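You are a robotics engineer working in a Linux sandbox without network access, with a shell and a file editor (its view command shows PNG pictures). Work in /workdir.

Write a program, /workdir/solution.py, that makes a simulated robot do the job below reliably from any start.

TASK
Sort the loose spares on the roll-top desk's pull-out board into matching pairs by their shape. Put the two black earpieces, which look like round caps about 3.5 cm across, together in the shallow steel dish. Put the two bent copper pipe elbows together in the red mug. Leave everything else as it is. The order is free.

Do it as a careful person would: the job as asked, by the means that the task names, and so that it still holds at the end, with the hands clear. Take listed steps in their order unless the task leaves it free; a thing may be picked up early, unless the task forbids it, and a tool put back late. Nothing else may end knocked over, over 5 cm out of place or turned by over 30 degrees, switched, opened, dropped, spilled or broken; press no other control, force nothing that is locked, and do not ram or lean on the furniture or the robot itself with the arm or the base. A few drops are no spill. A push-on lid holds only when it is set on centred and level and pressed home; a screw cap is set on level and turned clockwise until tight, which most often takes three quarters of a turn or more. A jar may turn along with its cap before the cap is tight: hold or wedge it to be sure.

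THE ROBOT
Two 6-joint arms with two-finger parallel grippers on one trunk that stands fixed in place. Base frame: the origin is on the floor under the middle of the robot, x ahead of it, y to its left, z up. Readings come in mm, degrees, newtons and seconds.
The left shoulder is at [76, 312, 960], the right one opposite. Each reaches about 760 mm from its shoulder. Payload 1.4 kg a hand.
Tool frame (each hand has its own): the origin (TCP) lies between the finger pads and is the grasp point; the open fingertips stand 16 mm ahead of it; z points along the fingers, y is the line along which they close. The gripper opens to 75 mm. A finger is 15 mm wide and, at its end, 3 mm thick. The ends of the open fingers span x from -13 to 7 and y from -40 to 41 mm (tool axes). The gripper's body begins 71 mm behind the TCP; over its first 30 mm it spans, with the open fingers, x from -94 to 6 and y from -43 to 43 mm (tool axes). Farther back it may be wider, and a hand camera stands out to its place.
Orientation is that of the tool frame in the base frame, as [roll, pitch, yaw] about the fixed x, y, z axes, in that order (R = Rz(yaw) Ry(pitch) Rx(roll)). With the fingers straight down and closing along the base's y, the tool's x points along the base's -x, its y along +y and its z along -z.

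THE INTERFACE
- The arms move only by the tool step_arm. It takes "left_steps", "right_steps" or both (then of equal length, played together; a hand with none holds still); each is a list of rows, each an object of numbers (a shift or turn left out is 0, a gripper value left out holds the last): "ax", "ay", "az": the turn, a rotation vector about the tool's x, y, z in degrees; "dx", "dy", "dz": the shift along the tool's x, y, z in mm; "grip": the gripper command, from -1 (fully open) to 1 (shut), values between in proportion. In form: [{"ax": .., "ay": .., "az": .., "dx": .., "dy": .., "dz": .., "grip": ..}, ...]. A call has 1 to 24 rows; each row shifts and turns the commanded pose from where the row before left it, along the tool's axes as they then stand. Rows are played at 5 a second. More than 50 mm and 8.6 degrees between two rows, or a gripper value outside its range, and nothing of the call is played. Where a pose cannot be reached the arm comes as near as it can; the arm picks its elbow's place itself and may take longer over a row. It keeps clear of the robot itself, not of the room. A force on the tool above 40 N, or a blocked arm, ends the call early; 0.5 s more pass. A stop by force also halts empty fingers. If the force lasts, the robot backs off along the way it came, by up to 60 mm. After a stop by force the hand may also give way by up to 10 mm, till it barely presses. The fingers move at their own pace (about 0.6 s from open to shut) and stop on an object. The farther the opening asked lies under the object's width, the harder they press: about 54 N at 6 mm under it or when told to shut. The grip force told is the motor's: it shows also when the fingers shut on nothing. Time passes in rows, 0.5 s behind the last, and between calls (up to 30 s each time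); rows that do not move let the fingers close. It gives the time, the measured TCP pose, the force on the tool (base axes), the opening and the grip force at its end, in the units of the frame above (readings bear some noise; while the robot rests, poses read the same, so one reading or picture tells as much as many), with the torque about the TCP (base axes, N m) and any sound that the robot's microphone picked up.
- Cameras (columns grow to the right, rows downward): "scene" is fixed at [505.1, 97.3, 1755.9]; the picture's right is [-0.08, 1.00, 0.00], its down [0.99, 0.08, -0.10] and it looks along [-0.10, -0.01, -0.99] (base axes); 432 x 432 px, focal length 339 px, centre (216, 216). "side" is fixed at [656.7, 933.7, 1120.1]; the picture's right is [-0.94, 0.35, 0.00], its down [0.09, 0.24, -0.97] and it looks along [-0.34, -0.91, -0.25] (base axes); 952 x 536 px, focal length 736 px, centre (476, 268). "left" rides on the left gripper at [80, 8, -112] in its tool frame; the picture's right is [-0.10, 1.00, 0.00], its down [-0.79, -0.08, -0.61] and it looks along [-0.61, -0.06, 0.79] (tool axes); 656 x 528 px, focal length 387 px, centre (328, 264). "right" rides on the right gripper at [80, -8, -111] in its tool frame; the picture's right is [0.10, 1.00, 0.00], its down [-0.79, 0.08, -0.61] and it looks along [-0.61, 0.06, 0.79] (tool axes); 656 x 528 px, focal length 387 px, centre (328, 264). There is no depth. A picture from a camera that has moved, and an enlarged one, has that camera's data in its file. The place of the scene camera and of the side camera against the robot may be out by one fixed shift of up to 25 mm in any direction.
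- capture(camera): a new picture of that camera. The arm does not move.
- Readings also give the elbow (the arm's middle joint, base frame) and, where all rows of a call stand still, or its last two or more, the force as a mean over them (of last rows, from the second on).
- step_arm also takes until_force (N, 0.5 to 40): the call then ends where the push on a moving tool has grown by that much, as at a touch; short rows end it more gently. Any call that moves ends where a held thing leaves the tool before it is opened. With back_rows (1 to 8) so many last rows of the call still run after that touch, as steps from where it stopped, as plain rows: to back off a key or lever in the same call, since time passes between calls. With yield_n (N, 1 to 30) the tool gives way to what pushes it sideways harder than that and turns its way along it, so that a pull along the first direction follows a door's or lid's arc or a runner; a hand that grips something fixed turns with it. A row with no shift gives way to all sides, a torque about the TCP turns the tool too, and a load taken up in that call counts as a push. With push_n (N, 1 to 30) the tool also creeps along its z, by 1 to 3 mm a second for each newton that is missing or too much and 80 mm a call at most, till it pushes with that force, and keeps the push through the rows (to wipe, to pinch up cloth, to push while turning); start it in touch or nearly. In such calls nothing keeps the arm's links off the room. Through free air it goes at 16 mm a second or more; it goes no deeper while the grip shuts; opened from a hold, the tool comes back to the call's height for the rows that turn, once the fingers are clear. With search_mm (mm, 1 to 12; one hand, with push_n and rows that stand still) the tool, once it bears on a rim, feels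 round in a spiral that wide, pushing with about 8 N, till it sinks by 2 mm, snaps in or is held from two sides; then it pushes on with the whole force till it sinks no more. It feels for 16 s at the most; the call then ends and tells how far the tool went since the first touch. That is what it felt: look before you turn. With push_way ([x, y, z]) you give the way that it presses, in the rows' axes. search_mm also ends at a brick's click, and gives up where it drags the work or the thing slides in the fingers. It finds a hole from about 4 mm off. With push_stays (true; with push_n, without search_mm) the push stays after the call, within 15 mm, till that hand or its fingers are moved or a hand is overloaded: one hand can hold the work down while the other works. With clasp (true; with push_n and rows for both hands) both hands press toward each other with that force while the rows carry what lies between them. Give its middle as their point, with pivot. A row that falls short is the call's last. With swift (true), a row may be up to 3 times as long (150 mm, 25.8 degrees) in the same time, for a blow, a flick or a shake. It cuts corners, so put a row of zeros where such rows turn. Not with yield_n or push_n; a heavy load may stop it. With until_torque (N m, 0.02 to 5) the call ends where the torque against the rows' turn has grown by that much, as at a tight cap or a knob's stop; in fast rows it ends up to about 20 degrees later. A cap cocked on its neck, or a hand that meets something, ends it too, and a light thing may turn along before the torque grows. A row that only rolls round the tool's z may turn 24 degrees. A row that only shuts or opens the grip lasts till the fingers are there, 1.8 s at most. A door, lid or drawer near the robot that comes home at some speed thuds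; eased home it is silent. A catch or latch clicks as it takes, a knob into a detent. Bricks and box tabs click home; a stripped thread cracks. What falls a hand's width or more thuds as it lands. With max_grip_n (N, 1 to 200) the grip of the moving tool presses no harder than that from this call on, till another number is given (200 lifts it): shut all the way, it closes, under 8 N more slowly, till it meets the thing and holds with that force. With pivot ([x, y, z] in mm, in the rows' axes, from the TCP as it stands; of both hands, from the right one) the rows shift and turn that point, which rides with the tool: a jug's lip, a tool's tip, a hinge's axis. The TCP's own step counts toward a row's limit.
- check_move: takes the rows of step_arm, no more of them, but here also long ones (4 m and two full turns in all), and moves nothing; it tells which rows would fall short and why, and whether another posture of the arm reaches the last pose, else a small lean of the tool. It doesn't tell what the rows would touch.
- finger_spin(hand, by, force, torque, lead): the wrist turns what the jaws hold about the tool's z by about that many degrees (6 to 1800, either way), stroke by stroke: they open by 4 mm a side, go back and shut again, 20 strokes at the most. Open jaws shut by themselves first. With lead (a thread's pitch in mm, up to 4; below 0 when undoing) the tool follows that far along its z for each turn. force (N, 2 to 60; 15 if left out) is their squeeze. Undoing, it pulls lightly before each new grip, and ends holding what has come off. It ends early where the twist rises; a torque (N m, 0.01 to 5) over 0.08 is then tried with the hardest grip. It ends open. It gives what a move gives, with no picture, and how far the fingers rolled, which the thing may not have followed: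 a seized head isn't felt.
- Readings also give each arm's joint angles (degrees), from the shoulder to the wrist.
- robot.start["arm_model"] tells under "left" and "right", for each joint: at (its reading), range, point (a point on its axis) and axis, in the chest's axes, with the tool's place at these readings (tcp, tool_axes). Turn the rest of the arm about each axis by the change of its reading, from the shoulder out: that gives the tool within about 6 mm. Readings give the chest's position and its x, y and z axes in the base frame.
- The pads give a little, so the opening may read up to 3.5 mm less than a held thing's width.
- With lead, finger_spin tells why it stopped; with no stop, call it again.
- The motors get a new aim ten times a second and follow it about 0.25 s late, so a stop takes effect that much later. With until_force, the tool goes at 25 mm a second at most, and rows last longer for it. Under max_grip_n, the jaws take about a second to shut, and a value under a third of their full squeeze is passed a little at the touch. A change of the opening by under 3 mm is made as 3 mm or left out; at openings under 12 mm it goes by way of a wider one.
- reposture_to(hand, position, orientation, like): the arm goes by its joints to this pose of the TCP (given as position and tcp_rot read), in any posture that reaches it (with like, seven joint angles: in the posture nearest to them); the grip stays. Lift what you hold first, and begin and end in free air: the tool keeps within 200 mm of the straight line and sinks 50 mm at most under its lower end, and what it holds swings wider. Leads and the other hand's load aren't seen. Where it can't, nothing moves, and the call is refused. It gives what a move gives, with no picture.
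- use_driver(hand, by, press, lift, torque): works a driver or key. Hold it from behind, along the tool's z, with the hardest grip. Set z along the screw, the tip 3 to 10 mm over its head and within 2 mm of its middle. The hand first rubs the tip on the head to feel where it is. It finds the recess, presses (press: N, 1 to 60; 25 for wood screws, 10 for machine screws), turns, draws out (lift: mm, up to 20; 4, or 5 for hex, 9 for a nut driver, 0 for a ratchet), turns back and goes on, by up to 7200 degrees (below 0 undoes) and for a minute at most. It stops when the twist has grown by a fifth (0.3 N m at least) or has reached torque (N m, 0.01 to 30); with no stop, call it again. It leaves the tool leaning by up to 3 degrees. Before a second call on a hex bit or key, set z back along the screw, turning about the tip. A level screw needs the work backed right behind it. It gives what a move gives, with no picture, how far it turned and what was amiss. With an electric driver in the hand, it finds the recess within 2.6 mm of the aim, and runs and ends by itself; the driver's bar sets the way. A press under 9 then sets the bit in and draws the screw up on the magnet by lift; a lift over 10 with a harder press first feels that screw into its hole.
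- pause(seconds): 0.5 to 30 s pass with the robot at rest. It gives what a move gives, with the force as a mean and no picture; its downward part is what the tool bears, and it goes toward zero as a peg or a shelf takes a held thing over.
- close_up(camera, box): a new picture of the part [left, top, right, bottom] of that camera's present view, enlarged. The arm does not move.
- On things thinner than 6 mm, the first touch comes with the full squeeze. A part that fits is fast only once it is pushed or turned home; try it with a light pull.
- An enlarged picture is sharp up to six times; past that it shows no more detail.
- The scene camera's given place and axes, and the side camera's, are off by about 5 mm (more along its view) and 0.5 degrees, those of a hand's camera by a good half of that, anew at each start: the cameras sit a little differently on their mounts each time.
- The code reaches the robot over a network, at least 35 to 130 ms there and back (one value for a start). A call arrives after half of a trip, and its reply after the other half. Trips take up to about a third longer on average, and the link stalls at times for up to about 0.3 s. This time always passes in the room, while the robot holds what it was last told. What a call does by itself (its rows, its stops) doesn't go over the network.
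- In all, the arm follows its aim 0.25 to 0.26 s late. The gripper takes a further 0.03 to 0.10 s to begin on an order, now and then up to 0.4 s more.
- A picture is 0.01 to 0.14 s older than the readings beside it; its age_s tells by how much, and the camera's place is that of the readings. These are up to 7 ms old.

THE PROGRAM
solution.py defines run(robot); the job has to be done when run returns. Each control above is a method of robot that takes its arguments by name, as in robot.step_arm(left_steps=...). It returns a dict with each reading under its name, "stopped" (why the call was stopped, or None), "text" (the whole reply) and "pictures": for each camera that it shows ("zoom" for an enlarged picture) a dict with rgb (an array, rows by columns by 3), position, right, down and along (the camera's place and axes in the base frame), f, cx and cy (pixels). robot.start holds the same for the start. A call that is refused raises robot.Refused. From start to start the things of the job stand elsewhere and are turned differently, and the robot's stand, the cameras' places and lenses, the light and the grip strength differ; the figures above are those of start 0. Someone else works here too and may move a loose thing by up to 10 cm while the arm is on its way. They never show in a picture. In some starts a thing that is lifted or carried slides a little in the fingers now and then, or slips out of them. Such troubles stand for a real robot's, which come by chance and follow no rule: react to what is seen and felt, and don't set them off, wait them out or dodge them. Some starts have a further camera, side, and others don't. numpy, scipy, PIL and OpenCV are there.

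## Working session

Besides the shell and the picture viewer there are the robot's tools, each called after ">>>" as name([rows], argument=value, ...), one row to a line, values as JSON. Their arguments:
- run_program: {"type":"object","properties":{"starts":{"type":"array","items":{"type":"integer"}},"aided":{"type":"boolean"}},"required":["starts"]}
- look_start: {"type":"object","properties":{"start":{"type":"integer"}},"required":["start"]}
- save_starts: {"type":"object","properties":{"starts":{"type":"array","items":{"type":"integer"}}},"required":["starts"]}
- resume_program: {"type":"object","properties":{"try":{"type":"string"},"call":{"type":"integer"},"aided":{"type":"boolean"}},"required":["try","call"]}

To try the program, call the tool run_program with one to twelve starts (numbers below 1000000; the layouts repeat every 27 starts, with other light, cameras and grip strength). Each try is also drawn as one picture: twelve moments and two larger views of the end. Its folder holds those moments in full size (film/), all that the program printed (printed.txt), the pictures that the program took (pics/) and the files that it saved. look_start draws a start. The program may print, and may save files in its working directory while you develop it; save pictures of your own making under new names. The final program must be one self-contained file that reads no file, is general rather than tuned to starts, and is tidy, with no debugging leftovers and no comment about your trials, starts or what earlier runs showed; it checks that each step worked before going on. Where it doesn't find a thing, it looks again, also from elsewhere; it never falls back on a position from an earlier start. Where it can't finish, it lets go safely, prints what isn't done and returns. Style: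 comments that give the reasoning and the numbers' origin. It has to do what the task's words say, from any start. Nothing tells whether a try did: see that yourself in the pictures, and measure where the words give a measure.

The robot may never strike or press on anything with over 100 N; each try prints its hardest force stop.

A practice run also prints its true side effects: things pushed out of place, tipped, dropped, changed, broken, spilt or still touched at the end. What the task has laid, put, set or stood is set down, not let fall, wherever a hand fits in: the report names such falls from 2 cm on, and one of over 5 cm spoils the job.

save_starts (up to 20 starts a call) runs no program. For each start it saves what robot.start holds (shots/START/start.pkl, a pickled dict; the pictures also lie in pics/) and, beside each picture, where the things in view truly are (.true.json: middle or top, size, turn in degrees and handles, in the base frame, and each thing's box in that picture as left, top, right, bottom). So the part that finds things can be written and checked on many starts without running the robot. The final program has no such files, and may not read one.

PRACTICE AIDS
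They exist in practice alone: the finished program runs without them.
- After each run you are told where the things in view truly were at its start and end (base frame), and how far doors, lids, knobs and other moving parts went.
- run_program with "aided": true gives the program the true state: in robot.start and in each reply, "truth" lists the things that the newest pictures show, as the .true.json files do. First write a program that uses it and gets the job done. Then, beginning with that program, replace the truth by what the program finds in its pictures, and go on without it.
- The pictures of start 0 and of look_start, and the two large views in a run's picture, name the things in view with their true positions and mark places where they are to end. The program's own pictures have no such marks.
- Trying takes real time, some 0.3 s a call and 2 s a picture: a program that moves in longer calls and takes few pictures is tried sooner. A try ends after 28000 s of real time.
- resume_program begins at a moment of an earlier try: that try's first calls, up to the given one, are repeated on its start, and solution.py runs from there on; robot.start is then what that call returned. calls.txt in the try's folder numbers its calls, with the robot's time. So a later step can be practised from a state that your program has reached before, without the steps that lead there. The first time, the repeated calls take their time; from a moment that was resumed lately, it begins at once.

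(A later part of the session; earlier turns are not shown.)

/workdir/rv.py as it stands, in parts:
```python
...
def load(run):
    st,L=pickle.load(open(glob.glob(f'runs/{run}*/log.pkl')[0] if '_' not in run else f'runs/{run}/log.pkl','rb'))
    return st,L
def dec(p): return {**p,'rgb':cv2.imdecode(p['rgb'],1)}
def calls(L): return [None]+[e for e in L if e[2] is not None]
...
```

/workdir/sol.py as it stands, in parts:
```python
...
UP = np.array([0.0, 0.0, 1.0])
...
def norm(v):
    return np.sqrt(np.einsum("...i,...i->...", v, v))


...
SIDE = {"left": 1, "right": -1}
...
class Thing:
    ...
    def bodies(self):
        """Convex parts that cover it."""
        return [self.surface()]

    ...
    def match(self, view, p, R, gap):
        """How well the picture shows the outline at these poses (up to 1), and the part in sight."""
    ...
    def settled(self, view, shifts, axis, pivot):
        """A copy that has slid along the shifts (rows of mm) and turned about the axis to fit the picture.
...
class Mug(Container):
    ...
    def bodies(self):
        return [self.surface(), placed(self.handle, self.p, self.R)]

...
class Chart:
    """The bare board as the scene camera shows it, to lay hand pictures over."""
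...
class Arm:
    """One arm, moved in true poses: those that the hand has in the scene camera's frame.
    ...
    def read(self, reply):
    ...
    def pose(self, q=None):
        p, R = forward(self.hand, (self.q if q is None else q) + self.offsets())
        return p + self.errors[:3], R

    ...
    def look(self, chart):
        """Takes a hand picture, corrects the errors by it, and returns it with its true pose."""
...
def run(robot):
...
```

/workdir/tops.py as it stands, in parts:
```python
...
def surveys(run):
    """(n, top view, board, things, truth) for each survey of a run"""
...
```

```bash
cd /workdir && cat src/h_plan.py
```

```text
# ---------------------------------------------------------------- planning
# Every flaw of a pose has a cost, 1 being about "just noticeable". Costs add up.

TOO_COSTLY = 30.0
OUT_OF_QUESTION = 1e4
FLOOR_GAP = 1.5  # left under the fingertips: about the error of the corrected readings


class Scene:
    """The things on the board, and how much room they and the desk leave."""

    def __init__(self, board):
        self.board, self.dish, self.mug, self.spares, self.clutter = board, None, None, [], []

    def add(self, finder, in_mug=0):
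        """Adds what the finder's picture shows and is not known yet; in_mug elbows are not sought."""
        self.dish, self.mug = self.dish or finder.dish(), self.mug or finder.mug()
        if not (self.dish and self.mug):
            return  # their shadows and colours could pass for spares
        for spare in finder.elbows(self.dish, self.mug) + finder.earpieces(self.dish, self.mug):
            if self.missing(type(spare), in_mug) and not any(spare.overlaps(other) for other in self.spares):
                self.spares.append(spare)
                self.clutter = [thing for thing in self.clutter if norm(thing.p - spare.middle) > 15]

    def all_of(self, kind):
        return [spare for spare in self.spares if isinstance(spare, kind)]

    def missing(self, kind, in_mug):
        return 2 - len(self.all_of(kind)) - in_mug * (kind is Elbow)

    def loose(self):
        """The spares that are still to be sorted."""
        return self.all_of(Elbow) + [spare for spare in self.all_of(Earpiece)
                                     if self.dish.off_axis(spare.p) > self.dish.sighted_radius - 8]

    def things(self):
        return [thing for thing in (self.dish, self.mug, *self.spares, *self.clutter) if thing]

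    def without(self, spare):
        scene = copy.copy(self)
        scene.spares = [other for other in self.spares if other is not spare]
        return scene

    def container_of(self, spare):
        return self.mug if isinstance(spare, Elbow) else self.dish

    def desk_distance(self, points):
        """To the desk behind the board; its sizes were measured in pictures from above and the side."""
        x, y, z = np.moveaxis(self.board.local(points), -1, 0)
        top = box_distance(DESK_EDGE + 10 - x, z - 35) - 10       # 45 mm above the board, edge rounded
        side_wall = box_distance(DESK_EDGE + 19 - x, y - 22)       # of the roll top, on the right
        things_on_top = np.minimum(box_distance(DESK_EDGE + 34 - x, z - 65), box_distance(DESK_EDGE + 49 - x, z - 85))
        return np.minimum(np.minimum(top, side_wall), np.minimum(things_on_top, DESK_EDGE + 124 - x))

    def crowding(self, points, wanted, skip=None):
        """The cost of having less than wanted mm around each set of points."""
        cost = short_of(self.desk_distance(points).min(-1), wanted, 1.5)
        for thing in self.things():
            if thing is not skip:
                # Brushing a loose thing does less harm than leaning on a container or the desk.
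                firm = isinstance(thing, Container)
                cost += short_of(room(thing, points, wanted), wanted - 2 * (not firm), 1.5 if firm else 2.5)
        return cost


def room(thing, points, enough):
    """The least distance from each set of points to the thing, where it is less than enough."""
    top = thing.surface()[:, 2].max()
    near = (points[..., 2] < top + enough) & (norm(points[..., :2] - thing.p[:2]) < thing.span + enough)
    distance = np.full(near.shape, float(enough))
    distance[near] = thing.distance(points[near])
    return distance.min(-1)


def orientation(yaw, tilt, lean):
    """Fingers down, leant about the closing line, that line tilted, and all turned about the vertical."""
    return rot(2, yaw) @ rot(0, tilt) @ rot(1, lean) @ FINGERS_DOWN


def way_out(R, share, rise):
    """A straight way up by rise mm, between the vertical (share 0) and back along the fingers (1)."""
    way = UP * (1 - share[..., None]) - R[..., 2] * share[..., None]
    return way * (rise / np.maximum(way[..., 2], 0.5))[..., None]


def strain(arm, p, R):
    """The cost of a pose near the joints' limits, or with the arm so straight that it wavers in height."""
    q = arm.joints(p, R)
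    margin = joint_margin(q)
    return np.where(margin > 2, short_of(margin, 8, 4) + short_of(q[..., 2], 42, 14), OUT_OF_QUESTION)


def best_of(candidates, crowding, low, high):
    """Searches candidates(x), which have a first cost; only the promising ones get their crowding added."""
    def cost(x):
        first = candidates(x).cost
        # The noise lets some dearer poses through, in case the cheap ones are all blocked.
        promising = np.argsort(first * np.random.default_rng(1).uniform(0.2, 1, len(x)))[:1000 if len(x) > 1000 else 300]
        promising = promising[first[promising] < 10 * TOO_COSTLY]
        total = first + OUT_OF_QUESTION
        if len(promising):
            total[promising] = first[promising] + crowding(candidates(x[promising]))
        return total

    x, total = search(cost, low, high)
    best = SimpleNamespace(**{name: value[0] for name, value in vars(candidates(x[None])).items()})
    best.cost = total
    return best


def plan_grasp(scene, arm, thing, failed):
    """The pose p, R to take the thing at, the opening before, and the way from there to the hover pose.

    Poses like those of the failed grasps cost more, so that a new try is another try.
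    """
    shape, floor = arm.shape, thing.p[2] - thing.half_height
    tips = copy.copy(shape)
    tips.finger = shape.finger[shape.finger[:, 2] > 0]

    def candidates(x):
        which, flip, askew, tilt, lean, slide, depth, share, spare = x.T
        hold = thing.holds[which.astype(int)]
        R = orientation(thing.yaw + hold[:, 3] - 90 + 180 * (flip > 0) + askew, tilt, lean)
        point, width = thing.p + hold[:, :3] @ thing.R.T, hold[:, 4]
        opening = np.minimum(width + spare, FULL_OPENING)
        # The pads go as deep as the floor lets them. The soft arm allows the open fingers to brush it.
        p = point - apply(R, np.column_stack([slide, 0 * slide, depth]))
        lowest = np.einsum("npi,ni->np", tips.fingers(width + spare / 3), R[:, 2]).min(1) + p[:, 2]
        p += UP * np.maximum(floor + FLOOR_GAP - lowest, 0)[:, None] / np.cos(np.radians(tilt))[:, None] ** 2
        p += R[..., 1] * ((point - p) * R[..., 1]).sum(1, keepdims=True)
        margin = pad_margin(apply(np.swapaxes(R, 1, 2), point - p))
        away = way_out(R, share, 2 * thing.half_height + 22)
        cost = (hold[:, 5] + (askew / 14) ** 2 + (tilt / thing.tolerated_tilt) ** 2 + (lean / 45) ** 2
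                + short_of(margin, 7.5, 2) + short_of(spare, 22, 8) + strain(arm, p, R) + strain(arm, p + away, R) / 2)
        for other in failed:
            cost += 5 * np.exp(-(norm(p - other.p) / 25) ** 2 - 3 * ((R - other.R) ** 2).sum((1, 2)))
        return SimpleNamespace(p=p, R=R, away=away, opening=opening, width=width, point=point, askew=askew, cost=cost, margin=margin, x=x)

    def crowding(c):
        fingers, body = placed(shape.fingers(c.opening), c.p, c.R), placed(shape.body, c.p, c.R)
        way = c.away[:, None]
        both = np.concatenate([fingers, body], 1)
        return (scene.crowding(np.concatenate([both, both + way / 2, both + way], 1), 6, skip=thing)
                + short_of(room(thing, np.concatenate([fingers + way * t for t in (0, 0.12, 0.25, 0.4)], 1), 5), 5, 2)
                + short_of(body[..., 2].min(1) - scene.board.mat_z, 8, 2))

    return best_of(candidates, crowding, (0, -1, -35, -35, -65, -8, 0, 0, 8),
                   (len(thing.holds) - 0.01, 1, 35, 35, 65, 2, 11, 1, 24))


def carried(thing, grasp, pose=None):
    """A copy of the thing with its pose in the tool frame, after the pads have turned and centred it."""
    p, R = pose or (grasp.p, grasp.R)
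    load, swing = copy.copy(thing), rot(2, grasp.askew)
    load.p = (grasp.point - p) @ R * (1, 0, 1) + swing @ (thing.p - grasp.point) @ R
    load.R = R.T @ swing @ thing.R
    return load


def plan_drop(scene, arm, load, opening):
    """The pose in which an elbow is let go: as deep in the mug as the wedge-shaped fingers go."""
    shape, mug = arm.shape, scene.mug

    def candidates(x):
        yaw, tilt, lean, dx, dy, depth, share = x.T
        R = orientation(yaw, tilt, lean)
        p = mug.p + np.column_stack([dx, dy, -depth]) - R @ load.middle
        away = way_out(R, share, np.maximum(depth, 0) + 56)
        # With the closing line tilted, the elbow would stay lying on the lower finger.
        cost = ((tilt / 18) ** 2 + (lean / 60) ** 2 + (dx ** 2 + dy ** 2) / 12 ** 2 + short_of(depth, 40, 20)
                + short_of(depth, 0, 8) + strain(arm, p, R) + strain(arm, p + away, R) / 2)
        return SimpleNamespace(p=p, R=R, away=away, opening=opening + 0 * yaw, cost=cost, x=x)

    def crowding(c):
        own = placed(np.concatenate([shape.fingers(opening), shape.body]), c.p, c.R)
        held, way = placed(load.surface(), c.p, c.R), c.away[:, None]
        points = [own + way * t for t in (0, 0.3, 1)] + [held + way * t for t in (0, 0.2, 0.4, 0.6)]
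        return scene.crowding(np.concatenate(points, 1), 6) + short_of(own[..., 2].min(1) - scene.board.mat_z, 8, 2)

    return best_of(candidates, crowding, (-180, -35, -70, -14, -14, -20, 0), (180, 35, 70, 14, 14, 45, 1))


def plan_set_down(scene, arm, load, opening, centre, reach, spot_cost):
    """The pose in which the load stands on the floor, near upright, within reach mm of the centre."""
    shape = arm.shape
    skin = np.concatenate([load.surface(), shape.fingers(opening)])

    def candidates(x):
        yaw, tip_x, tip_y, dx, dy, share = x.T
        R = rot(2, yaw) @ rot(0, tip_x) @ rot(1, tip_y) @ load.R.T
        spot = centre + np.column_stack([dx, dy, 0 * dx])
        p = spot - R @ load.middle
        p[:, 2] = centre[2] - (R[:, 2] @ skin.T).min(1)
        fall = p[:, 2] + (R[:, 2] @ load.surface().T).min(1) - centre[2]
        away = way_out(R, share, scene.dish.p[2] + 25 - centre[2])
        cost = ((tip_x ** 2 + tip_y ** 2) / 16 ** 2 + (fall / 7) ** 2 + spot_cost(spot)
                + strain(arm, p, R) + strain(arm, p + away, R) / 2)
        return SimpleNamespace(p=p, R=R, away=away, opening=opening + 0 * yaw, cost=cost, x=x)

    def crowding(c):
        body, way = placed(shape.body, c.p, c.R), c.away[:, None]
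        points = np.concatenate([placed(skin, c.p, c.R), body], 1)
        return (scene.crowding(np.concatenate([points + way * t for t in (0, 0.35, 0.7, 1)], 1), 8)
                + short_of(body[..., 2].min(1) - scene.board.mat_z, 8, 2))

    return best_of(candidates, crowding, (-180, -40, -40, -reach[0], -reach[1], 0), (180, 40, 40, *reach, 1))


def plan_release(scene, arm, load, opening):
    if isinstance(load, Elbow):
        return plan_drop(scene, arm, load, opening)
    dish = scene.dish
    # A ring 28 mm from the middle leaves room for the second earpiece and keeps both off the wall.
    return plan_set_down(scene, arm, load, opening, np.array([*dish.p[:2], dish.floor]), (36, 36),
                         lambda spot: ((dish.off_axis(spot) - 28) / 8) ** 2)


def plan_put_back(scene, arm, load, opening, near):
    """A pose to set the load down on a free part of the board, near the given point."""
    board = scene.board

    def spot_cost(spot):
        return ((norm((spot - near)[:, :2]) / 120) ** 2 + short_of(board.inside(spot), 45, 8)
                + short_of(scene.dish.off_axis(spot), 115, 12) + short_of(scene.mug.off_axis(spot), 90, 12))

    return plan_set_down(scene, arm, load, opening, board.point((DESK_EDGE / 2, board.width / 2, MAT_THICKNESS)),
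                         (100, board.width / 2 - 40), spot_cost)


def plan_lookout(scene, arm, target):
    """A pose well above all things that has the target in the clear upper half of the hand picture."""
    sight = arm.camera_R @ unit(np.array([0, -0.2, 1]))
    points = np.concatenate([arm.shape.fingers(FULL_OPENING), arm.shape.body])

    def candidates(x):
        R, distance = orientation(*x.T[:3]), x[:, 3]
        p = target - apply(R, arm.camera_p + sight * distance[:, None])
        # 60 mm over the mug covers the errors of an arm whose readings are not yet corrected.
        cost = (4 * (1 + (R @ sight)[:, 2]) + ((distance - 260) / 100) ** 2 + strain(arm, p, R)
                + short_of(p[:, 2] - scene.board.z, Mug.height + FINGER_TIP + 45, 5))
        if arm.load:
            cost += short_of(scene.board.inside(p), 50, 20)
        return SimpleNamespace(p=p, R=R, cost=cost)

    return best_of(candidates, lambda c: scene.crowding(placed(points, c.p, c.R), 45),
                   (-180, -25, -50, 200), (180, 25, 50, 450))


def plan_way(scene, arm, goal):
    """Joint angles that lead to the goal: up, across and down.

    A load is carried over the board and no higher than need be, in case it slips.
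    """
    start, end = arm.pose()[0], arm.pose(goal)[0]
    if scene is None:
        choices = np.array([(end[2], 0.0)])
    else:
        choices = combinations(scene.board.z + np.array([55, 70, 85, 100, 120, 140, 160, 180, 210, 260]),
                               (0, -30, 30, -60, 60, -100, 100))
    height, bow = choices[:, :1], choices[:, 1:]
    t = np.linspace(0, 1, 31)
    across = ramp(t, 0.1, 0.9)
    level = start + (end - start) * across[:, None]
    wanted = level + (bow * np.sin(np.pi * across))[..., None] * unit(np.cross(end - start, UP))
    wanted[..., 2] += np.maximum(height - level[:, 2], 0) * np.minimum(ramp(t, 0, 0.2), ramp(t, 1, 0.8))

    # The joints turn evenly, and are then drawn onto the wanted line, the wrist as little as may be.
    q = np.tile(arm.q + (goal - arm.q) * across[:, None], (len(choices), 1, 1))
    ease = np.array([1, 1, 1, 0.7, 0.3, 0])
    low, high = np.minimum(JOINT_LOW + 3, q), np.maximum(JOINT_HIGH - 3, q)
    for _ in range(6):
        J = arm.jacobian(q)[..., :3, :] * ease
        pull = np.linalg.solve(J @ np.swapaxes(J, -1, -2) + 0.3 * np.eye(3), (wanted - arm.pose(q)[0])[..., None])
        q = np.clip(q + ease * (np.swapaxes(J, -1, -2) @ pull)[..., 0], low, high)
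    if scene is None:
        return q[0]

    p, R = arm.pose(q)
    own = [arm.shape.fingers(arm.opening), arm.shape.body] + ([arm.load.surface()] if arm.load else [])
    points = placed(np.concatenate(own), p, R)
    # On its way the arm sags by up to 15 mm, and its errors change by up to 8 mm.
    room_wanted = 32 if arm.load else 40 if arm.located else 55
    cost = scene.crowding(points, room_wanted) + short_of(points[..., 2].min(-1) - scene.board.mat_z, 20, 2)
    cost = cost.mean(1) + (bow[:, 0] / 150) ** 2 + (p[..., 2].mean(1) - scene.board.z) / 40
    if arm.load:
        cost += short_of(scene.board.inside(p), 35, 15).mean(1)
    return q[np.argmin(cost)]
```

```bash
cd /workdir && cat src/j_job.py; cat al.py; cat inn.py; cat ns.py
```

```text
# ---------------------------------------------------------------- the job

ROUNDS = 24  # four are needed; the others are for slips, misses and things that were moved


class Job:
    def __init__(self, robot):
        self.robot = robot
        self.arms = [Arm(robot, hand) for hand in SIDE]
        self.board = self.mat = self.scene = self.chart = None
        self.in_mug = 0      # elbows in the mug
        self.copper = None   # where the last survey showed copper in it
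        self.handled = None  # what was lifted since the last survey, and where it lay
        self.deliveries = 0  # tries to deliver it
        self.failed = []     # grasps that failed
        self.doubted = []    # places where a hand picture missed a thing

    # -------- looking

    def survey(self):
        """With both arms out of the way, finds everything anew in the scene camera's pictures."""
        for arm in self.arms:
            arm.park(self.scene)
        if self.board is None:
            self.mat = find_mat(self.robot)
        top = look_from_above(self.robot, self.mat)
        board = self.board = self.board or Board(top, self.mat)
        finder = Finder(board, top, board.mat_red, board.mat_grey)
        scene = self.scene = Scene(board)
        scene.add(finder)
        scene.clutter = finder.clutter(scene.things())
        self.chart = Chart(board, top, [body for thing in scene.things() for body in thing.bodies()])

        # Elbows in the mug hide each other, so they are counted as they go in: the one that
        # was lifted is there if it is gone from the board and the mug shows new copper.
        self.in_mug = min(self.in_mug, 2 - len(scene.all_of(Elbow)))
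        if scene.mug:
            before, self.copper = self.copper, finder.copper_in(scene.mug)
            if before is not None and isinstance(self.handled, Elbow) and self.missing(Elbow):
                note("new copper", (self.copper & ~grown(before, 1)).sum())
                if (self.copper & ~grown(before, 1)).sum() > 40:
                    self.in_mug += 1
                else:
                    self.look_into_mug()
            self.handled = None
        note("survey", *[f"{t.name[:7]} {t.p.round()} {t.score:.2f}" for t in scene.things() if t not in scene.clutter], len(scene.clutter), "copper", self.copper.sum(), self.in_mug)

    def missing(self, kind):
        return self.scene.missing(kind, self.in_mug)

    def all_found(self):
        return self.scene.dish and self.scene.mug and not self.missing(Elbow) and not self.missing(Earpiece)

    def lookouts(self, arm, targets=None):
        """Hand pictures from well above the targets, or the arm's side of the board, that fit the chart."""
        board = self.board
        spots = ((110, 130), (150, 30), (60, 60), (200, 150), (130, -60))  # from the front edge and the middle
        for target in targets or [board.point((x, board.width / 2 + y * SIDE[arm.hand], 0)) for x, y in spots]:
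            lookout = plan_lookout(self.scene, arm, target)
            if lookout.cost < TOO_COSTLY:
                arm.travel(self.scene, lookout.p, lookout.R)
                view = arm.look(self.chart)
                if arm.registered:
                    yield view

    def look_into_mug(self):
        """Looks for one more elbow from straight above: the mug's wall can hide it from the scene camera."""
        mug = self.scene.mug
        arm = min(self.arms, key=lambda arm: norm(arm_base(arm.hand) - mug.p))
        for view in self.lookouts(arm, [np.append(mug.p[:2], mug.floor)]):
            # They lie 70 mm under the rim. There one covers 600 to 1000 square mm, and two 1300 or more.
            area = self.chart.finder(view).copper_in(mug).sum() * (1 + 70 / (view.pos[2] - mug.p[2])) ** 2
            note("in mug", area)
            self.in_mug += int(area > (200, 1150)[self.in_mug])
        arm.park(self.scene)

    def look_around(self):
        """Seeks with the hand cameras what the scene camera does not show."""
        for arm in self.arms:
            if not self.all_found():
                for view in self.lookouts(arm):
                    self.scene.add(self.chart.finder(view), self.in_mug)
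                    note('around', [(t.name, t.p.round(), t.score) for t in self.scene.spares])
                    if self.all_found():
                        break
                arm.park(self.scene)

    def seen_again(self, view, thing):
        """The thing as the hand picture has it, or None if it is no longer where it was."""
        nearer = [other for other in (self.scene.dish, self.scene.mug)
                  if other.name != thing.name and norm(other.p - view.pos) < norm(thing.p - view.pos)]
        view = hiding(view, *[body for other in nearer for body in other.bodies()])
        if thing.match(view, thing.p[None], thing.R[None], 2.5)[1][0] < 0.35:
            return thing  # too little of it is in sight to tell
        found = thing.settled(view, np.diag(thing.leeway), 4 * UP, thing.middle)
        note("check", thing.name, found.score, found.p - thing.p, found.yaw - thing.yaw)
        if found.score > thing.least_score:
            return found
        # If it was found in the same place again after a doubt, the hand picture is to blame.
        if any(norm(thing.p - place) < 6 for place in self.doubted):
            return thing
        self.doubted.append(thing.p)
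        return None

    def find_again(self, arm, container):
        """Seeks a container that was moved while the hand is full."""
        arm.rise(40)
        spot = container.p - container.height * UP
        for view in self.lookouts(arm, [spot, spot + (70, 70, 0), spot + (70, -70, 0), spot + (-70, 0, 0)]):
            finder = self.chart.finder(view)
            dish, mug = finder.dish(), finder.mug()
            self.scene.dish, self.scene.mug = dish or self.scene.dish, mug or self.scene.mug
            if self.scene.container_of(arm.load) is not container:
                return
        self.put_back(arm, near=self.handled.middle)

    # -------- taking

    def choose(self):
        """The grasp, spare and arm that cost least, with the release that follows counted in."""
        # Elbows go first: one that slips into the dish is easier to fetch from an empty one.
        options = [(plan_grasp(self.scene, arm, spare, self.failed), spare, arm)
                   for spare in self.scene.loose() for arm in self.arms]
        costs = [grasp.cost + 12 * isinstance(spare, Earpiece) for grasp, spare, _ in options]
        best, least = None, 3 * TOO_COSTLY
        for i in np.argsort(costs):
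            grasp, spare, arm = options[i]
            if costs[i] < least - 1:
                release = plan_release(self.scene.without(spare), arm, carried(spare, grasp), grasp.width + 12)
                # If this arm cannot deliver it, it can still hand it on by way of the board.
                cost = costs[i] + min(release.cost, 2 * TOO_COSTLY) / 2
                if cost < least:
                    best, least = options[i], cost
        return best

    def take(self, arm, spare, grasp):
        arm.open_to(grasp.opening)
        arm.travel(self.scene, grasp.p + grasp.away, grasp.R)
        view = arm.look(self.chart)
        for container in (self.scene.dish, self.scene.mug):
            if container.off_axis(grasp.p) < container.span + 90 and not self.seen_again(view, container):
                raise Interrupted(f"the {container.name} is not where it was")
        now = self.seen_again(view, spare)
        if now:
            shift = (now.middle - spare.middle) * (1, 1, 0)
            note("mid", arm.settle(grasp.p + shift + grasp.away / 2, grasp.R, on_the_way=True))
            now = self.seen_again(arm.look(self.chart), now)
        if not now:
            raise Interrupted(f"the {spare.name} is not where it was")

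        self.failed.append(grasp)  # until it has held
        shift = (now.middle - spare.middle) * (1, 1, 0)
        try:
            # Aimed to just touch the floor, which stops the soft arm more exactly than its joints do.
            miss = arm.settle(grasp.p + shift - FLOOR_GAP * UP, grasp.R)
            note("miss", miss, arm.pose()[0] - grasp.p - shift)
            if miss > 8:
                raise Interrupted(f"the fingers did not get down to the {spare.name}")
            arm.shut(spare.grip_force)
            note("width", arm.opening, grasp.width)
            # The pads give by up to 3.5 mm, and an oval that lies askew is some 5 mm wider.
            if not grasp.width - 7 < arm.opening < grasp.width + 8:
                raise Interrupted(f"the fingers did not close on the {spare.name} as planned")
            p, R = arm.pose()
            arm.load = carried(spare, grasp, (p - shift, R))
            self.scene, self.handled, self.deliveries = self.scene.without(spare), spare, 0
        finally:
            if not arm.load:
                arm.open_to(grasp.opening)
            arm.straight(grasp.p + shift + grasp.away, grasp.R)
        self.failed.pop()

    # -------- letting go

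    def deliver(self, arm):
        """Brings the load to its container, or else back onto the board."""
        self.deliveries += 1
        arm.shut(arm.load.grip_force)  # shows whether it is still there
        arm.look(self.chart)
        load, container = arm.load, self.scene.container_of(arm.load)
        # The fingers open wider with each try, in case the load has clung to them.
        release = plan_release(self.scene, arm, load, arm.opening + 8 + 4 * self.deliveries)
        note("release", release.cost, release.x)
        if release.cost > TOO_COSTLY or self.deliveries > 4:
            return self.put_back(arm, near=container.p)

        arm.travel(self.scene, release.p + release.away, release.R)
        for share in (0.7, None):
            now = self.seen_again(arm.look(self.chart), container)
            if not now:
                print(f"The {container.name} is not where it was.")
                return self.find_again(arm, container)
            if norm(arm.load.middle - load.middle) > 6:
                raise Interrupted(f"the {load.name} has slid in the fingers")
            # Little of the board shows from here, so the container itself is the better guide.
            p = release.p + now.p - container.p
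            if share:
                note("mid", arm.settle(p + share * release.away, release.R, on_the_way=True))
        self.let_go(arm, p, release, slack=10)

    def put_back(self, arm, near):
        release = plan_put_back(self.scene, arm, arm.load, arm.opening + 12, near)
        note("put back", release.cost, release.x)
        if release.cost > OUT_OF_QUESTION:
            raise Interrupted(f"there is no room to put the {arm.load.name} down")
        arm.travel(self.scene, release.p + release.away, release.R)
        arm.look(self.chart)
        self.let_go(arm, release.p, release, slack=18)

    def let_go(self, arm, p, release, slack):
        """Lowers the load, opens if it got to within slack mm, and makes sure that the hand is empty."""
        load = arm.load
        try:
            miss = arm.settle(p, release.R)
            note("miss", miss, arm.pose()[0] - p)
            if miss < slack:
                arm.load = None
                arm.open_to(release.opening)
        finally:
            arm.straight(p + release.away, release.R)
        arm.shut(load.grip_force)
        if arm.opening > EMPTY:
            arm.load = load
            raise Interrupted(f"the {load.name} is still in the hand")

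    # -------- the whole

    def next_step(self):
        """Does one step of the job, and tells whether there was one to do."""
        for arm in self.arms:
            if arm.load:
                self.deliver(arm)
                return True
        self.survey()
        scene = self.scene
        if not self.all_found() and not scene.loose():
            self.look_around()
        choice = self.choose()
        if not choice:
            return False
        grasp, spare, arm = choice
        if not arm.located:
            # Two pictures of the board pin down the arm's errors, and with them its true reach.
            if not list(islice(self.lookouts(arm), 2)):
                raise Interrupted(f"the {arm.hand} hand's camera did not recognise the board")
            grasp = plan_grasp(scene, arm, spare, self.failed)
        note("grasp", spare.name, arm.hand, grasp.cost, grasp.margin, grasp.x)
        if grasp.cost < 3 * TOO_COSTLY:
            self.take(arm, spare, grasp)
            self.deliver(arm)
        return True

    def clear_hands(self):
        for arm in self.arms:
            if arm.load:
                self.put_back(arm, near=self.handled.middle)
            arm.park(self.scene)

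    def attempt(self, step):
        try:
            return step()
        except Interrupted as reason:
            print(f"Trying again: {reason}.")
            note("OVER", reason)
            return True

    def report(self):
        scene = self.scene
        if scene is None:
            return print("Not done: the board was not found.")
        left = [f"the {kind.name} was not found" for kind, found in ((Dish, scene.dish), (Mug, scene.mug)) if not found]
        left += [f"one {spare.name} is still on the board" for spare in scene.loose()]
        for kind, container in ((Elbow, Mug), (Earpiece, Dish)):
            left += [f"one {kind.name} is seen neither in the {container.name} nor on the board"] * self.missing(kind)
        note("REPORT", left)
        print("Not done: " + "; ".join(left) + "." if left else "Done: earpieces in the dish, elbows in the mug.")


def run(robot):
    job = Job(robot)
    for _ in range(ROUNDS):
        if not job.attempt(job.next_step):
            break
    for _ in range(3):
        if not job.attempt(job.clear_hands):
            break
    job.report()
"""score of the logged lock against the neighbouring grid locks"""
from ft import *
from tops import surveys
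from multiprocessing import Pool
import time
def marks(T,v):
    s=0
    for t in T:
        if not isinstance(t,Clutter):
            a,seen=t.match(v,t.p[None],t.R[None],2.5);s+=a[0]*min(seen[0]/0.4,1)*0+a[0]*max(seen[0],.4)
    return s
def one(run):
    st,L=load(run);C=calls(L);R=[];S={n:(tp,b,T) for n,tp,b,T,tr in surveys(run)};ch={}
    info=np.linalg.inv(np.diag([3,3,3,.5,.5,.5])**2)
    for e in L:
        if e[0]=='look' and e[1]['n']<165 and e[1]['pose'][0][2]<S[min(S)][1].z+135:
            n=e[1]['n'];v,k=view_at(L,n);m=max(x for x in S if x<=n);tp,b,T=S[m];p,Rr=k['pose']
            if C[n-1][0]!='step_arm' or len(list(C[n-1][1].values())[0])<11: continue
            if k['load']: v=hiding(v,placed(placed((Elbow if 'elbow' in k['load'][0] else Earpiece).points,*k['load'][1:]),p,Rr))
            v.free=shrunk(v.free>0.5,20 if k['load'] else 8).astype(np.float32)
            if m not in ch: ch={m:Chart(b,tp,[x for t in T for x in t.bodies()])}
            c=ch[m];out=[];t0=time.time()
            for d in combinations((0,-10,10),(0,-10,10),(0,)):
                v2=v.moved(p,np.r_[b.R@d,0,0,0]);s,x,H=c.refine(v2,p,2,np.zeros(6),info,8)
                out.append((s,marks(T,v2.moved(p,x)),*(x[:3]+b.R@d)))
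            R.append((run+':%d'%n,bool(k['load']),np.array(out),time.time()-t0))
    return R
if __name__=='__main__':
    with Pool(2) as P: R=sum(P.map(one,[r[5:] for r in sorted(glob.glob('runs/013_*'))],1),[])
    pickle.dump(R,open('/tmp/al.pkl','wb'))
    for nm,ld,o,t in R:
        if o[0,0]<0: continue
        far=norm(o[:,2:]-o[0,2:])>4
        if far.any(): print(nm,'L' if ld else ' ','own %.2f/%.2f'%tuple(o[0,:2]),'best other %.2f/%.2f'%tuple(o[far][np.argmax(o[far,0]),:2]),o[far][np.argmax(o[far,0]),2:].round(),'max marks %.2f'%o[far,1].max(),'%.1fs'%t)
import re,glob,numpy as np,sys
np.set_printoptions(precision=1,suppress=True,linewidth=200)
R=[]
for d in sorted(glob.glob(f'runs/{sys.argv[1]}_*')):
    prev='';
    for l in open(d+'/notes.txt'):
        m=re.match(r'\[(\d+)\]\s+reg (\S+) \[(.*?)\] sd \[(.*?)\]',l)
        if m:
            x=np.array(m[3].split(),float);sd=np.array(m[4].split(),float)
            if sd[0]<8 and int(m[1])<200: R.append((prev,float(m[2]),np.linalg.norm(x[:3]),np.linalg.norm(sd[:3]),np.linalg.norm(x[3:]),np.linalg.norm(sd[3:]),d[5:]+':'+m[1]))
            prev='reg'
        elif l.split()[1:2] and l.split()[1] in('grasp','mid','width','release'): prev=l.split()[1]
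for k in('reg','grasp','mid','width','release'):
    A=np.array([r[1:6] for r in R if r[0]==k]);ok=A[:,0]>0.28
    print(k,len(A),'ok',ok.sum(),'score',np.percentile(A[ok,0]*100,[5,25,50]),'shift',np.percentile(A[ok,1],[50,75,90,97,100]),'sd',np.median(A[ok,2]).round(1),'turn',np.percentile(A[ok,3],[50,90,100]),np.median(A[ok,4]).round(2))
print([(r[0],r[1],round(r[2],1),r[6]) for r in R if r[1]>.28 and r[2]>5.5])
"""short summary of runs: python3 ns.py 011"""
import glob,sys,re
for d in sorted(glob.glob(f'runs/{sys.argv[1]}_*'),key=lambda d:int(d.split('start')[1])):
    try: L=open(d+'/notes.txt').read().splitlines()
    except: continue
    out=[];low=[]
    for l in L:
        w=l.split()
        if len(w)<2: continue
        if w[1]=='grasp': k=3 if w[2]=='earpiece' else 4; out.append('| %s%s G%s'%(w[2][:2],w[k][0].upper(),w[k+1][:-1]))
        elif w[1]=='miss': out.append('m'+w[2][:-1])
        elif w[1]=='width': out.append('w%.0f'%float(w[2]))
        elif w[1]=='release': out.append('R'+w[2][:-1])
        elif w[1]=='put': out.append('PUTBACK')
        elif w[1]=='OVER': out.append(w[0]+'<'+' '.join(w[2:])[:60]+'>')
        elif w[1]=='CRASH': out.append('CRASH '+L[-3][:100])
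        elif w[1]=='REPORT': out.append(' '.join(w[2:]))
        elif w[1]=='survey': out.append('c'+w[-2])
        elif w[1]=='END': out.append('%ss'%w[3])
    print(d.split('start')[1],' '.join(out))
```

```bash
cd /workdir && cat ft.py tops.py sub.py; python3 inn.py '01[23]'; ls runs | tail -30
```

```text
from rv import *
import sol
np.set_printoptions(precision=2,suppress=True,linewidth=200)
def items(*names):
    for nm in names:
        for d in pickle.load(open(f'/tmp/set_{nm}.pkl','rb')):
            v=View({**d['pic'],'rgb':d['pic']['rgb'].astype(np.float32)});v.free=d['free'].astype(np.float32);yield d,v,mk('Board',d['board'])
def feats(t,v,mr,mg):
    P=placed(t.axis[1:-1],t.p,t.R);al=placed(t.along[1:-1],0*t.p,t.R);side=unit(np.cross(al,P-v.pos))
    Q=P[None]+np.array([-6.5,-4,0,4,6.5])[:,None,None]*side
    r,y,g=v.sample(Q,v.red,v.yellow,v.grey)
    return np.array([*np.percentile(r-mr,[15,50]),np.median(y),np.median(g)-mg,np.median(g.max(0)-g.min(0))])
if __name__=='__main__':
  sol.distinct.__defaults__=None;od=sol.distinct;sol.distinct=lambda t,l,a:od(t,0.3,a)
  R=[];E=[];M=[]
  for d,v,b in items('011','012'):
    F=Finder(b,v,b.mat_red,b.mat_grey);di=F.dish();g=F.mug();M.append((g.score if g else 0,di.score if di else 0))
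    if not g: print('NO MUG',d['run'],d['n']);continue
    tr=d['truth']
    for t in F.elbows(di,g):
        c=t.p+t.R@[10.5,10.5,0];ok=any(norm((c-x['centre'])[:2])<32 for x in tr if x['name']=='copper elbow')
        R.append((ok,t.score,*feats(t,v,b.mat_red,b.mat_grey),*b.local(t.p)[:2],int(d['run'][9:])))
    for t in F.earpieces(di,g):
        ok=any(norm((t.p-x['centre'])[:2])<28 for x in tr if x['name']=='earpiece');E.append((ok,t.score,*b.local(t.p)[:2],int(d['run'][9:])))
  R=np.array(R);E=np.array(E);print('mug,dish min',np.min(M,0))
  print('true',len(R[R[:,0]>0]));print(np.percentile(R[R[:,0]>0][:,1:7],[0,10,50,100],axis=0))
  Fa=R[R[:,0]==0];Fa=Fa[np.argsort(-Fa[:,1])];print('false',len(Fa));print(Fa[:14,1:])
  print('ear true min',np.sort(E[E[:,0]>0][:,1])[:5]);Fa=E[E[:,0]==0];print(Fa[np.argsort(-Fa[:,1])][:8,1:])
from rv import *
import os
def surveys(run):
    """(n, top view, board, things, truth) for each survey of a run"""
    st,L=load(run);C=calls(L);mat=None
    for e in L:
        if e[0]=='scene':
            n=e[1]['n'];Z=[View(dec(list(C[i][2]['pictures'].values())[0])) for i in range(n-6,n+1)]
            b=mk('Board',e[1]['board'])
            if mat is None:
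                class Rb:
                    def capture(s,**k): return {'pictures':{'scene':dec(C[n-7][2]['pictures']['scene'])}}
                mat=find_mat(Rb())
            yield n,joined(Z,mat+(-20,-10,0)),b,[mk(*t) for t in e[1]['things']],C[n-6][2].get('truth')
def crop(top,p,r=70):
    u=top.project(p).round().astype(int);k=int(r/0.55)
    im=np.pad(np.clip(top.rgb,0,255).astype(np.uint8),((k,k),(k,k),(0,0)))
    return im[u[1]:u[1]+2*k,u[0]:u[0]+2*k].copy()
if __name__=='__main__':
    ims=[]
    for s in (0,1,2,3,4,5,6,8,10,20,24,26):
        mug=None;k=0
        for n,top,b,T,tr in surveys(f'012_start{s}'):
            m=[t for t in T if isinstance(t,Mug)];mug=m[0] if m else mug
            ne=sum(isinstance(t,Earpiece) and t.p[2]-b.z>24 for t in T)
            if ne==1 and not k:
                k=1;im=crop(top,mug.p);cv2.putText(im,f'{s}:{n} {bool(m)}',(3,18),0,0.6,(255,255,0),2);ims.append(im);break
    save('a',tile(ims,6))
def sub(f,*pairs):
    f='/workdir/src/'+f
    s=open(f).read()
    for a,b in pairs:
        assert s.count(a)==1,(f,a,s.count(a))
        s=s.replace(a,b)
    open(f,'w').write(s)
reg 146 ok 144 score [56.3 63.  68. ] shift [1.6 2.8 4.1 5.9 8.3] sd 2.2 turn [0.2 0.7 2.4] 0.47
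grasp 111 ok 105 score [43. 55. 60.] shift [1.9 2.7 4.  5.7 8.6] sd 2.6 turn [0.2 0.6 1.5] 0.52
mid 191 ok 149 score [33.8 51.  58. ] shift [0.6 0.9 1.1 1.8 4.6] sd 2.0 turn [0.1 0.2 0.4] 0.41
width 93 ok 91 score [43.5 51.5 58. ] shift [1.  1.3 1.6 3.4 5.7] sd 2.1 turn [0.1 0.2 0.3] 0.41
release 96 ok 60 score [33.9 43.8 55.5] shift [1.7 3.  3.9 5.3 5.9] sd 2.4 turn [0.3 0.6 0.9] 0.47
[('grasp', 0.64, np.float64(7.0), '012_start1:46'), ('grasp', 0.53, np.float64(5.7), '012_start24:18'), ('reg', 0.73, np.float64(7.0), '013_start13:70'), ('reg', 0.67, np.float64(6.2), '013_start13:79'), ('release', 0.66, np.float64(5.9), '013_start14:30'), ('reg', 0.65, np.float64(6.1), '013_start15:15'), ('grasp', 0.41, np.float64(8.6), '013_start15:93'), ('grasp', 0.58, np.float64(8.0), '013_start15:104'), ('width', 0.36, np.float64(5.7), '013_start15:158'), ('reg', 0.7, np.float64(8.3), '013_start16:47'), ('grasp', 0.67, np.float64(5.7), '013_start16:50'), ('reg', 0.66, np.float64(7.1), '013_start19:46')]
009_start6
009_start7
009_start9
010_start0
011_start7
011_start9
012_start0
012_start1
012_start10
012_start2
012_start20
012_start24
012_start26
012_start3
012_start4
012_start5
012_start6
012_start8
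013_start11
013_start12
013_start13
013_start14
013_start15
013_start16
013_start17
013_start18
013_start19
013_start21
013_start22
013_start23
```

```bash
cd /workdir && cat rv.py | head -50 && cat > rp.py <<'EOF'
"""replay the filter over a logged run: python3 rp.py tag run..."""
from ft import *
from tops import surveys
from multiprocessing import Pool
import time,sys
sol.note=lambda *a:None
def one(run):
    st,L=load(run);C=calls(L);S={n:(tp,b,T) for n,tp,b,T,tr in surveys(run)};ch={};out=[]
    class Rb:
        start=st;pic=None
        def capture(s,camera): return {'pictures':{camera:s.pic}}
    rb=Rb();arms={h:sol.Arm(rb,h) for h in SIDE};n=0;last=[None]
    reg=sol.Chart.register
    def reg2(s,view,pivot,cov,*a):
        r=reg(s,view,pivot,cov,*a);last[0]=(r[0],r[1],np.sqrt(np.diag(cov)));return r
    sol.Chart.register=reg2
    for e in L:
        if e[2] is not None:
            n+=1
            if n>170:break
            if e[0]=='step_arm': h='left' if 'left_steps' in e[1] else 'right';arms[h].read(e[2])
            if e[0]=='reposture_to': arms[e[1]['hand']].read(e[2])
        elif e[0]=='look':
            k=e[1];h=k['hand'];arm=arms[h];rb.pic=dec(C[n][2]['pictures'][h]);m=max(x for x in S if x<=n);tp,b,T=S[m]
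            if m not in ch:
                try: ch={m:sol.Chart(b,tp,T)}
                except Exception: ch={m:sol.Chart(b,tp,[x for t in T for x in t.bodies()])}
            arm.load=None
            if k['load']:
                arm.load=(sol.Elbow if 'elbow' in k['load'][0] else sol.Earpiece)(k['load'][1]);arm.load.R=k['load'][2]
            t0=time.process_time();v=arm.look(ch[m]);dt=time.process_time()-t0
            off=[]
            for t in T:
                if not isinstance(t,sol.Clutter) and t.match(v,t.p[None],t.R[None],2.5)[1][0]>0.6:
                    f=t.settled(v,np.diag([3,3,1.]),4*UP,t.middle)
                    if f.score>0.6: off.append(norm(f.p-t.p))
            out.append((run[4:]+':%d'%n,bool(k['load']),*last[0],arm.registered,arm.pose()[0]-k['pose'][0],off,dt))
    sol.Chart.register=reg
    return out
if __name__=='__main__':
    runs=sum([[r[5:] for r in sorted(glob.glob('runs/'+p))] for p in sys.argv[2:]],[])
    with Pool(2) as P: R=sum(P.map(one,runs,1),[])
    pickle.dump(R,open(f'/tmp/rp_{sys.argv[1]}.pkl','wb'))
    off=np.concatenate([r[7] for r in R]);print('n',len(R),'reg',sum(r[5] for r in R),'things',len(off),'off',np.percentile(off,[50,90,97,99,100]),'cpu',np.percentile([r[8] for r in R],[50,90,100]))
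    for r in R:
        if len(runs)==1 or norm(r[6])>3: print(r[0],'L' if r[1] else ' ','%.2f'%r[2],r[3][:3],'sd %.1f'%r[4][0],'vs log',r[6],np.array(r[7]))
EOF
time python3 rp.py old 013_start15
```

```text
"""python3 rv.py RUN call call ... : hand pictures with the model drawn in"""
from tools import *
import sol as S,sys
from sol import *
def load(run):
    st,L=pickle.load(open(glob.glob(f'runs/{run}*/log.pkl')[0] if '_' not in run else f'runs/{run}/log.pkl','rb'))
    return st,L
def dec(p): return {**p,'rgb':cv2.imdecode(p['rgb'],1)}
def calls(L): return [None]+[e for e in L if e[2] is not None]
def mk(name,d):
    c=getattr(S,name);t=c.__new__(c);t.__dict__.update(d);return t
def scene_at(L,n):
    sc=[e[1] for e in L if e[0]=='scene' and e[1]['n']<=n]
    if sc: return [mk(*t) for t in sc[-1]['things']],mk('Board',sc[-1]['board'])
    C=calls(L); k=max(i for i in range(1,n+1) if C[i][0]=='close_up')
    Z=[View(dec(list(C[i][2]['pictures'].values())[0])) for i in range(k-6,k+1)]
    m,c=find_mat(Z[0]); top=joined(Z,m+(-20,-10,0)); b=Board(top,m)
    F=Finder(b,top,b.mat_red,b.mat_grey); d=F.dish(); g=F.mug(); T=[d,g]+F.elbows(d,g)+F.earpieces(d,g)
    return T+F.clutter(T),b
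def view_at(L,n):
    k=[e[1] for e in L if e[0]=='look' and e[1]['n']==n][0]
    v=View(dec(calls(L)[n][2]['pictures'][k['hand']])); v.pos,v.R=k['pos'],k['R']
    return hiding(v,*[placed(h,*k['pose']) for h in hand_hulls(k['opening'])]),k
def dots(im,v,P,c=(0,255,255)):
    for u in v.project(P):
        if np.all(np.abs(u)<3000): cv2.circle(im,(int(round(u[0]*8)),int(round(u[1]*8))),9,c,-1,cv2.LINE_AA,3)
def drawn(L,n):
    v,k=view_at(L,n); im=(255*(v.rgb/255.)**0.8).astype(np.uint8).copy(); T,b=scene_at(L,n); p,R=k['pose']
    for t in T:
        if isinstance(t,Clutter): dots(im,v,t.surface(),(255,0,255))
        else: dots(im,v,t.outline(v.pos,t.p[None],t.R[None])[0][0])
    dots(im,v,Fingers(p,R,k['opening']).outline(None,p[None],R[None])[0][0],(255,255,0))
    if k['load']:
        t=(Elbow if 'elbow' in k['load'][0] else Earpiece)(p+R@k['load'][1]);t.R=R@k['load'][2]
        dots(im,v,t.outline(v.pos,t.p[None],t.R[None])[0][0],(0,255,0))
    cv2.putText(im,str(n),(5,25),0,0.9,(255,255,0),2)
    return im[:470,30:630]
if __name__=='__main__':
    st,L=load(sys.argv[1]); save('a',tile([drawn(L,int(n)) for n in sys.argv[2:]],3))
n 27 reg 18 things 53 off [ 1.45  8.33  9.15 10.02 10.82] cpu [0.28 0.48 3.62]
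start15:12   0.69 [ 9.54 18.96 21.43] sd 16.6 vs log [0. 0. 0.] [0.48 0.85 1.81]
start15:15   0.65 [-5.3  -2.1  -2.21] sd 1.6 vs log [0. 0. 0.] [1.2  0.72]
start15:19   0.61 [ 3.63 -0.2   0.9 ] sd 1.6 vs log [0. 0. 0.] [1.12 2.22 2.  ]
start15:22   0.59 [-0.3  -0.04  0.25] sd 1.2 vs log [0. 0. 0.] [1.45 1.32]
start15:27 L 0.60 [ 0.13  0.44 -1.53] sd 1.1 vs log [0. 0. 0.] [2.37 1.95]
start15:30 L -1.00 [0. 0. 0.] sd 2.3 vs log [0. 0. 0.] [6.98]
start15:32 L -1.00 [0. 0. 0.] sd 2.5 vs log [0. 0. 0.] [5.68]
start15:46   0.70 [-0.17  0.63 22.82] sd 16.3 vs log [0. 0. 0.] [0.32 0.3  0.46 1.35]
start15:48   0.65 [ 0.53 -0.76 -1.32] sd 1.6 vs log [0. 0. 0.] [0.32 0.86 0.68 0.36]
start15:51   0.57 [1.73 0.68 2.66] sd 1.6 vs log [0. 0. 0.] [1.03]
start15:62   0.61 [-1.05  0.35  0.33] sd 1.2 vs log [0. 0. 0.] [0.89 1.4  1.73]
start15:64   0.54 [-0.34 -0.08 -0.39] sd 1.1 vs log [0. 0. 0.] [0.22 0.98]
start15:74 L 0.51 [-0.34  0.37 -0.45] sd 1.1 vs log [0. 0. 0.] [1.09 1.29 0.47]
start15:76 L -1.00 [0. 0. 0.] sd 1.7 vs log [0. 0. 0.] [1.7]
start15:78 L -1.00 [0. 0. 0.] sd 2.0 vs log [0. 0. 0.] [1.47]
start15:93   0.41 [-1.24 -6.69 -5.16] sd 1.9 vs log [0. 0. 0.] [10.82]
start15:104   0.58 [-3.94  6.15  3.31] sd 1.1 vs log [0. 0. 0.] [1.5  2.47 1.29]
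start15:106   0.53 [-3.58  2.68  0.85] sd 1.1 vs log [0. 0. 0.] [3.3  1.39]
start15:111 L 0.50 [-3.41  1.17 -1.78] sd 1.1 vs log [0. 0. 0.] [0.5  2.81 0.47]
start15:113 L 0.27 [ 0.26 -2.28  1.55] sd 1.2 vs log [0. 0. 0.] [9.29 5.43]
start15:115 L 0.22 [-0.23 -2.05  0.81] sd 1.6 vs log [0. 0. 0.] [9.05 6.65]
start15:135   0.47 [-0.72 -2.99  3.83] sd 2.1 vs log [0. 0. 0.] [8.41]
start15:146   0.37 [ 0.1  -0.73  0.31] sd 1.3 vs log [0. 0. 0.] [8.56]
start15:148   0.21 [-0.92 -0.07  1.52] sd 1.3 vs log [0. 0. 0.] [8.86]
start15:158 L 0.36 [4.22 3.01 2.33] sd 1.6 vs log [0. 0. 0.] []
start15:160 L 0.00 [-0.27 -0.15  0.72] sd 1.4 vs log [0. 0. 0.] [3.96 8.02]
start15:162 L 0.00 [-0.33 -0.16  0.76] sd 1.7 vs log [0. 0. 0.] [2.73 7.82]
real	0m34.355s
user	0m33.338s
sys	0m1.514s
```

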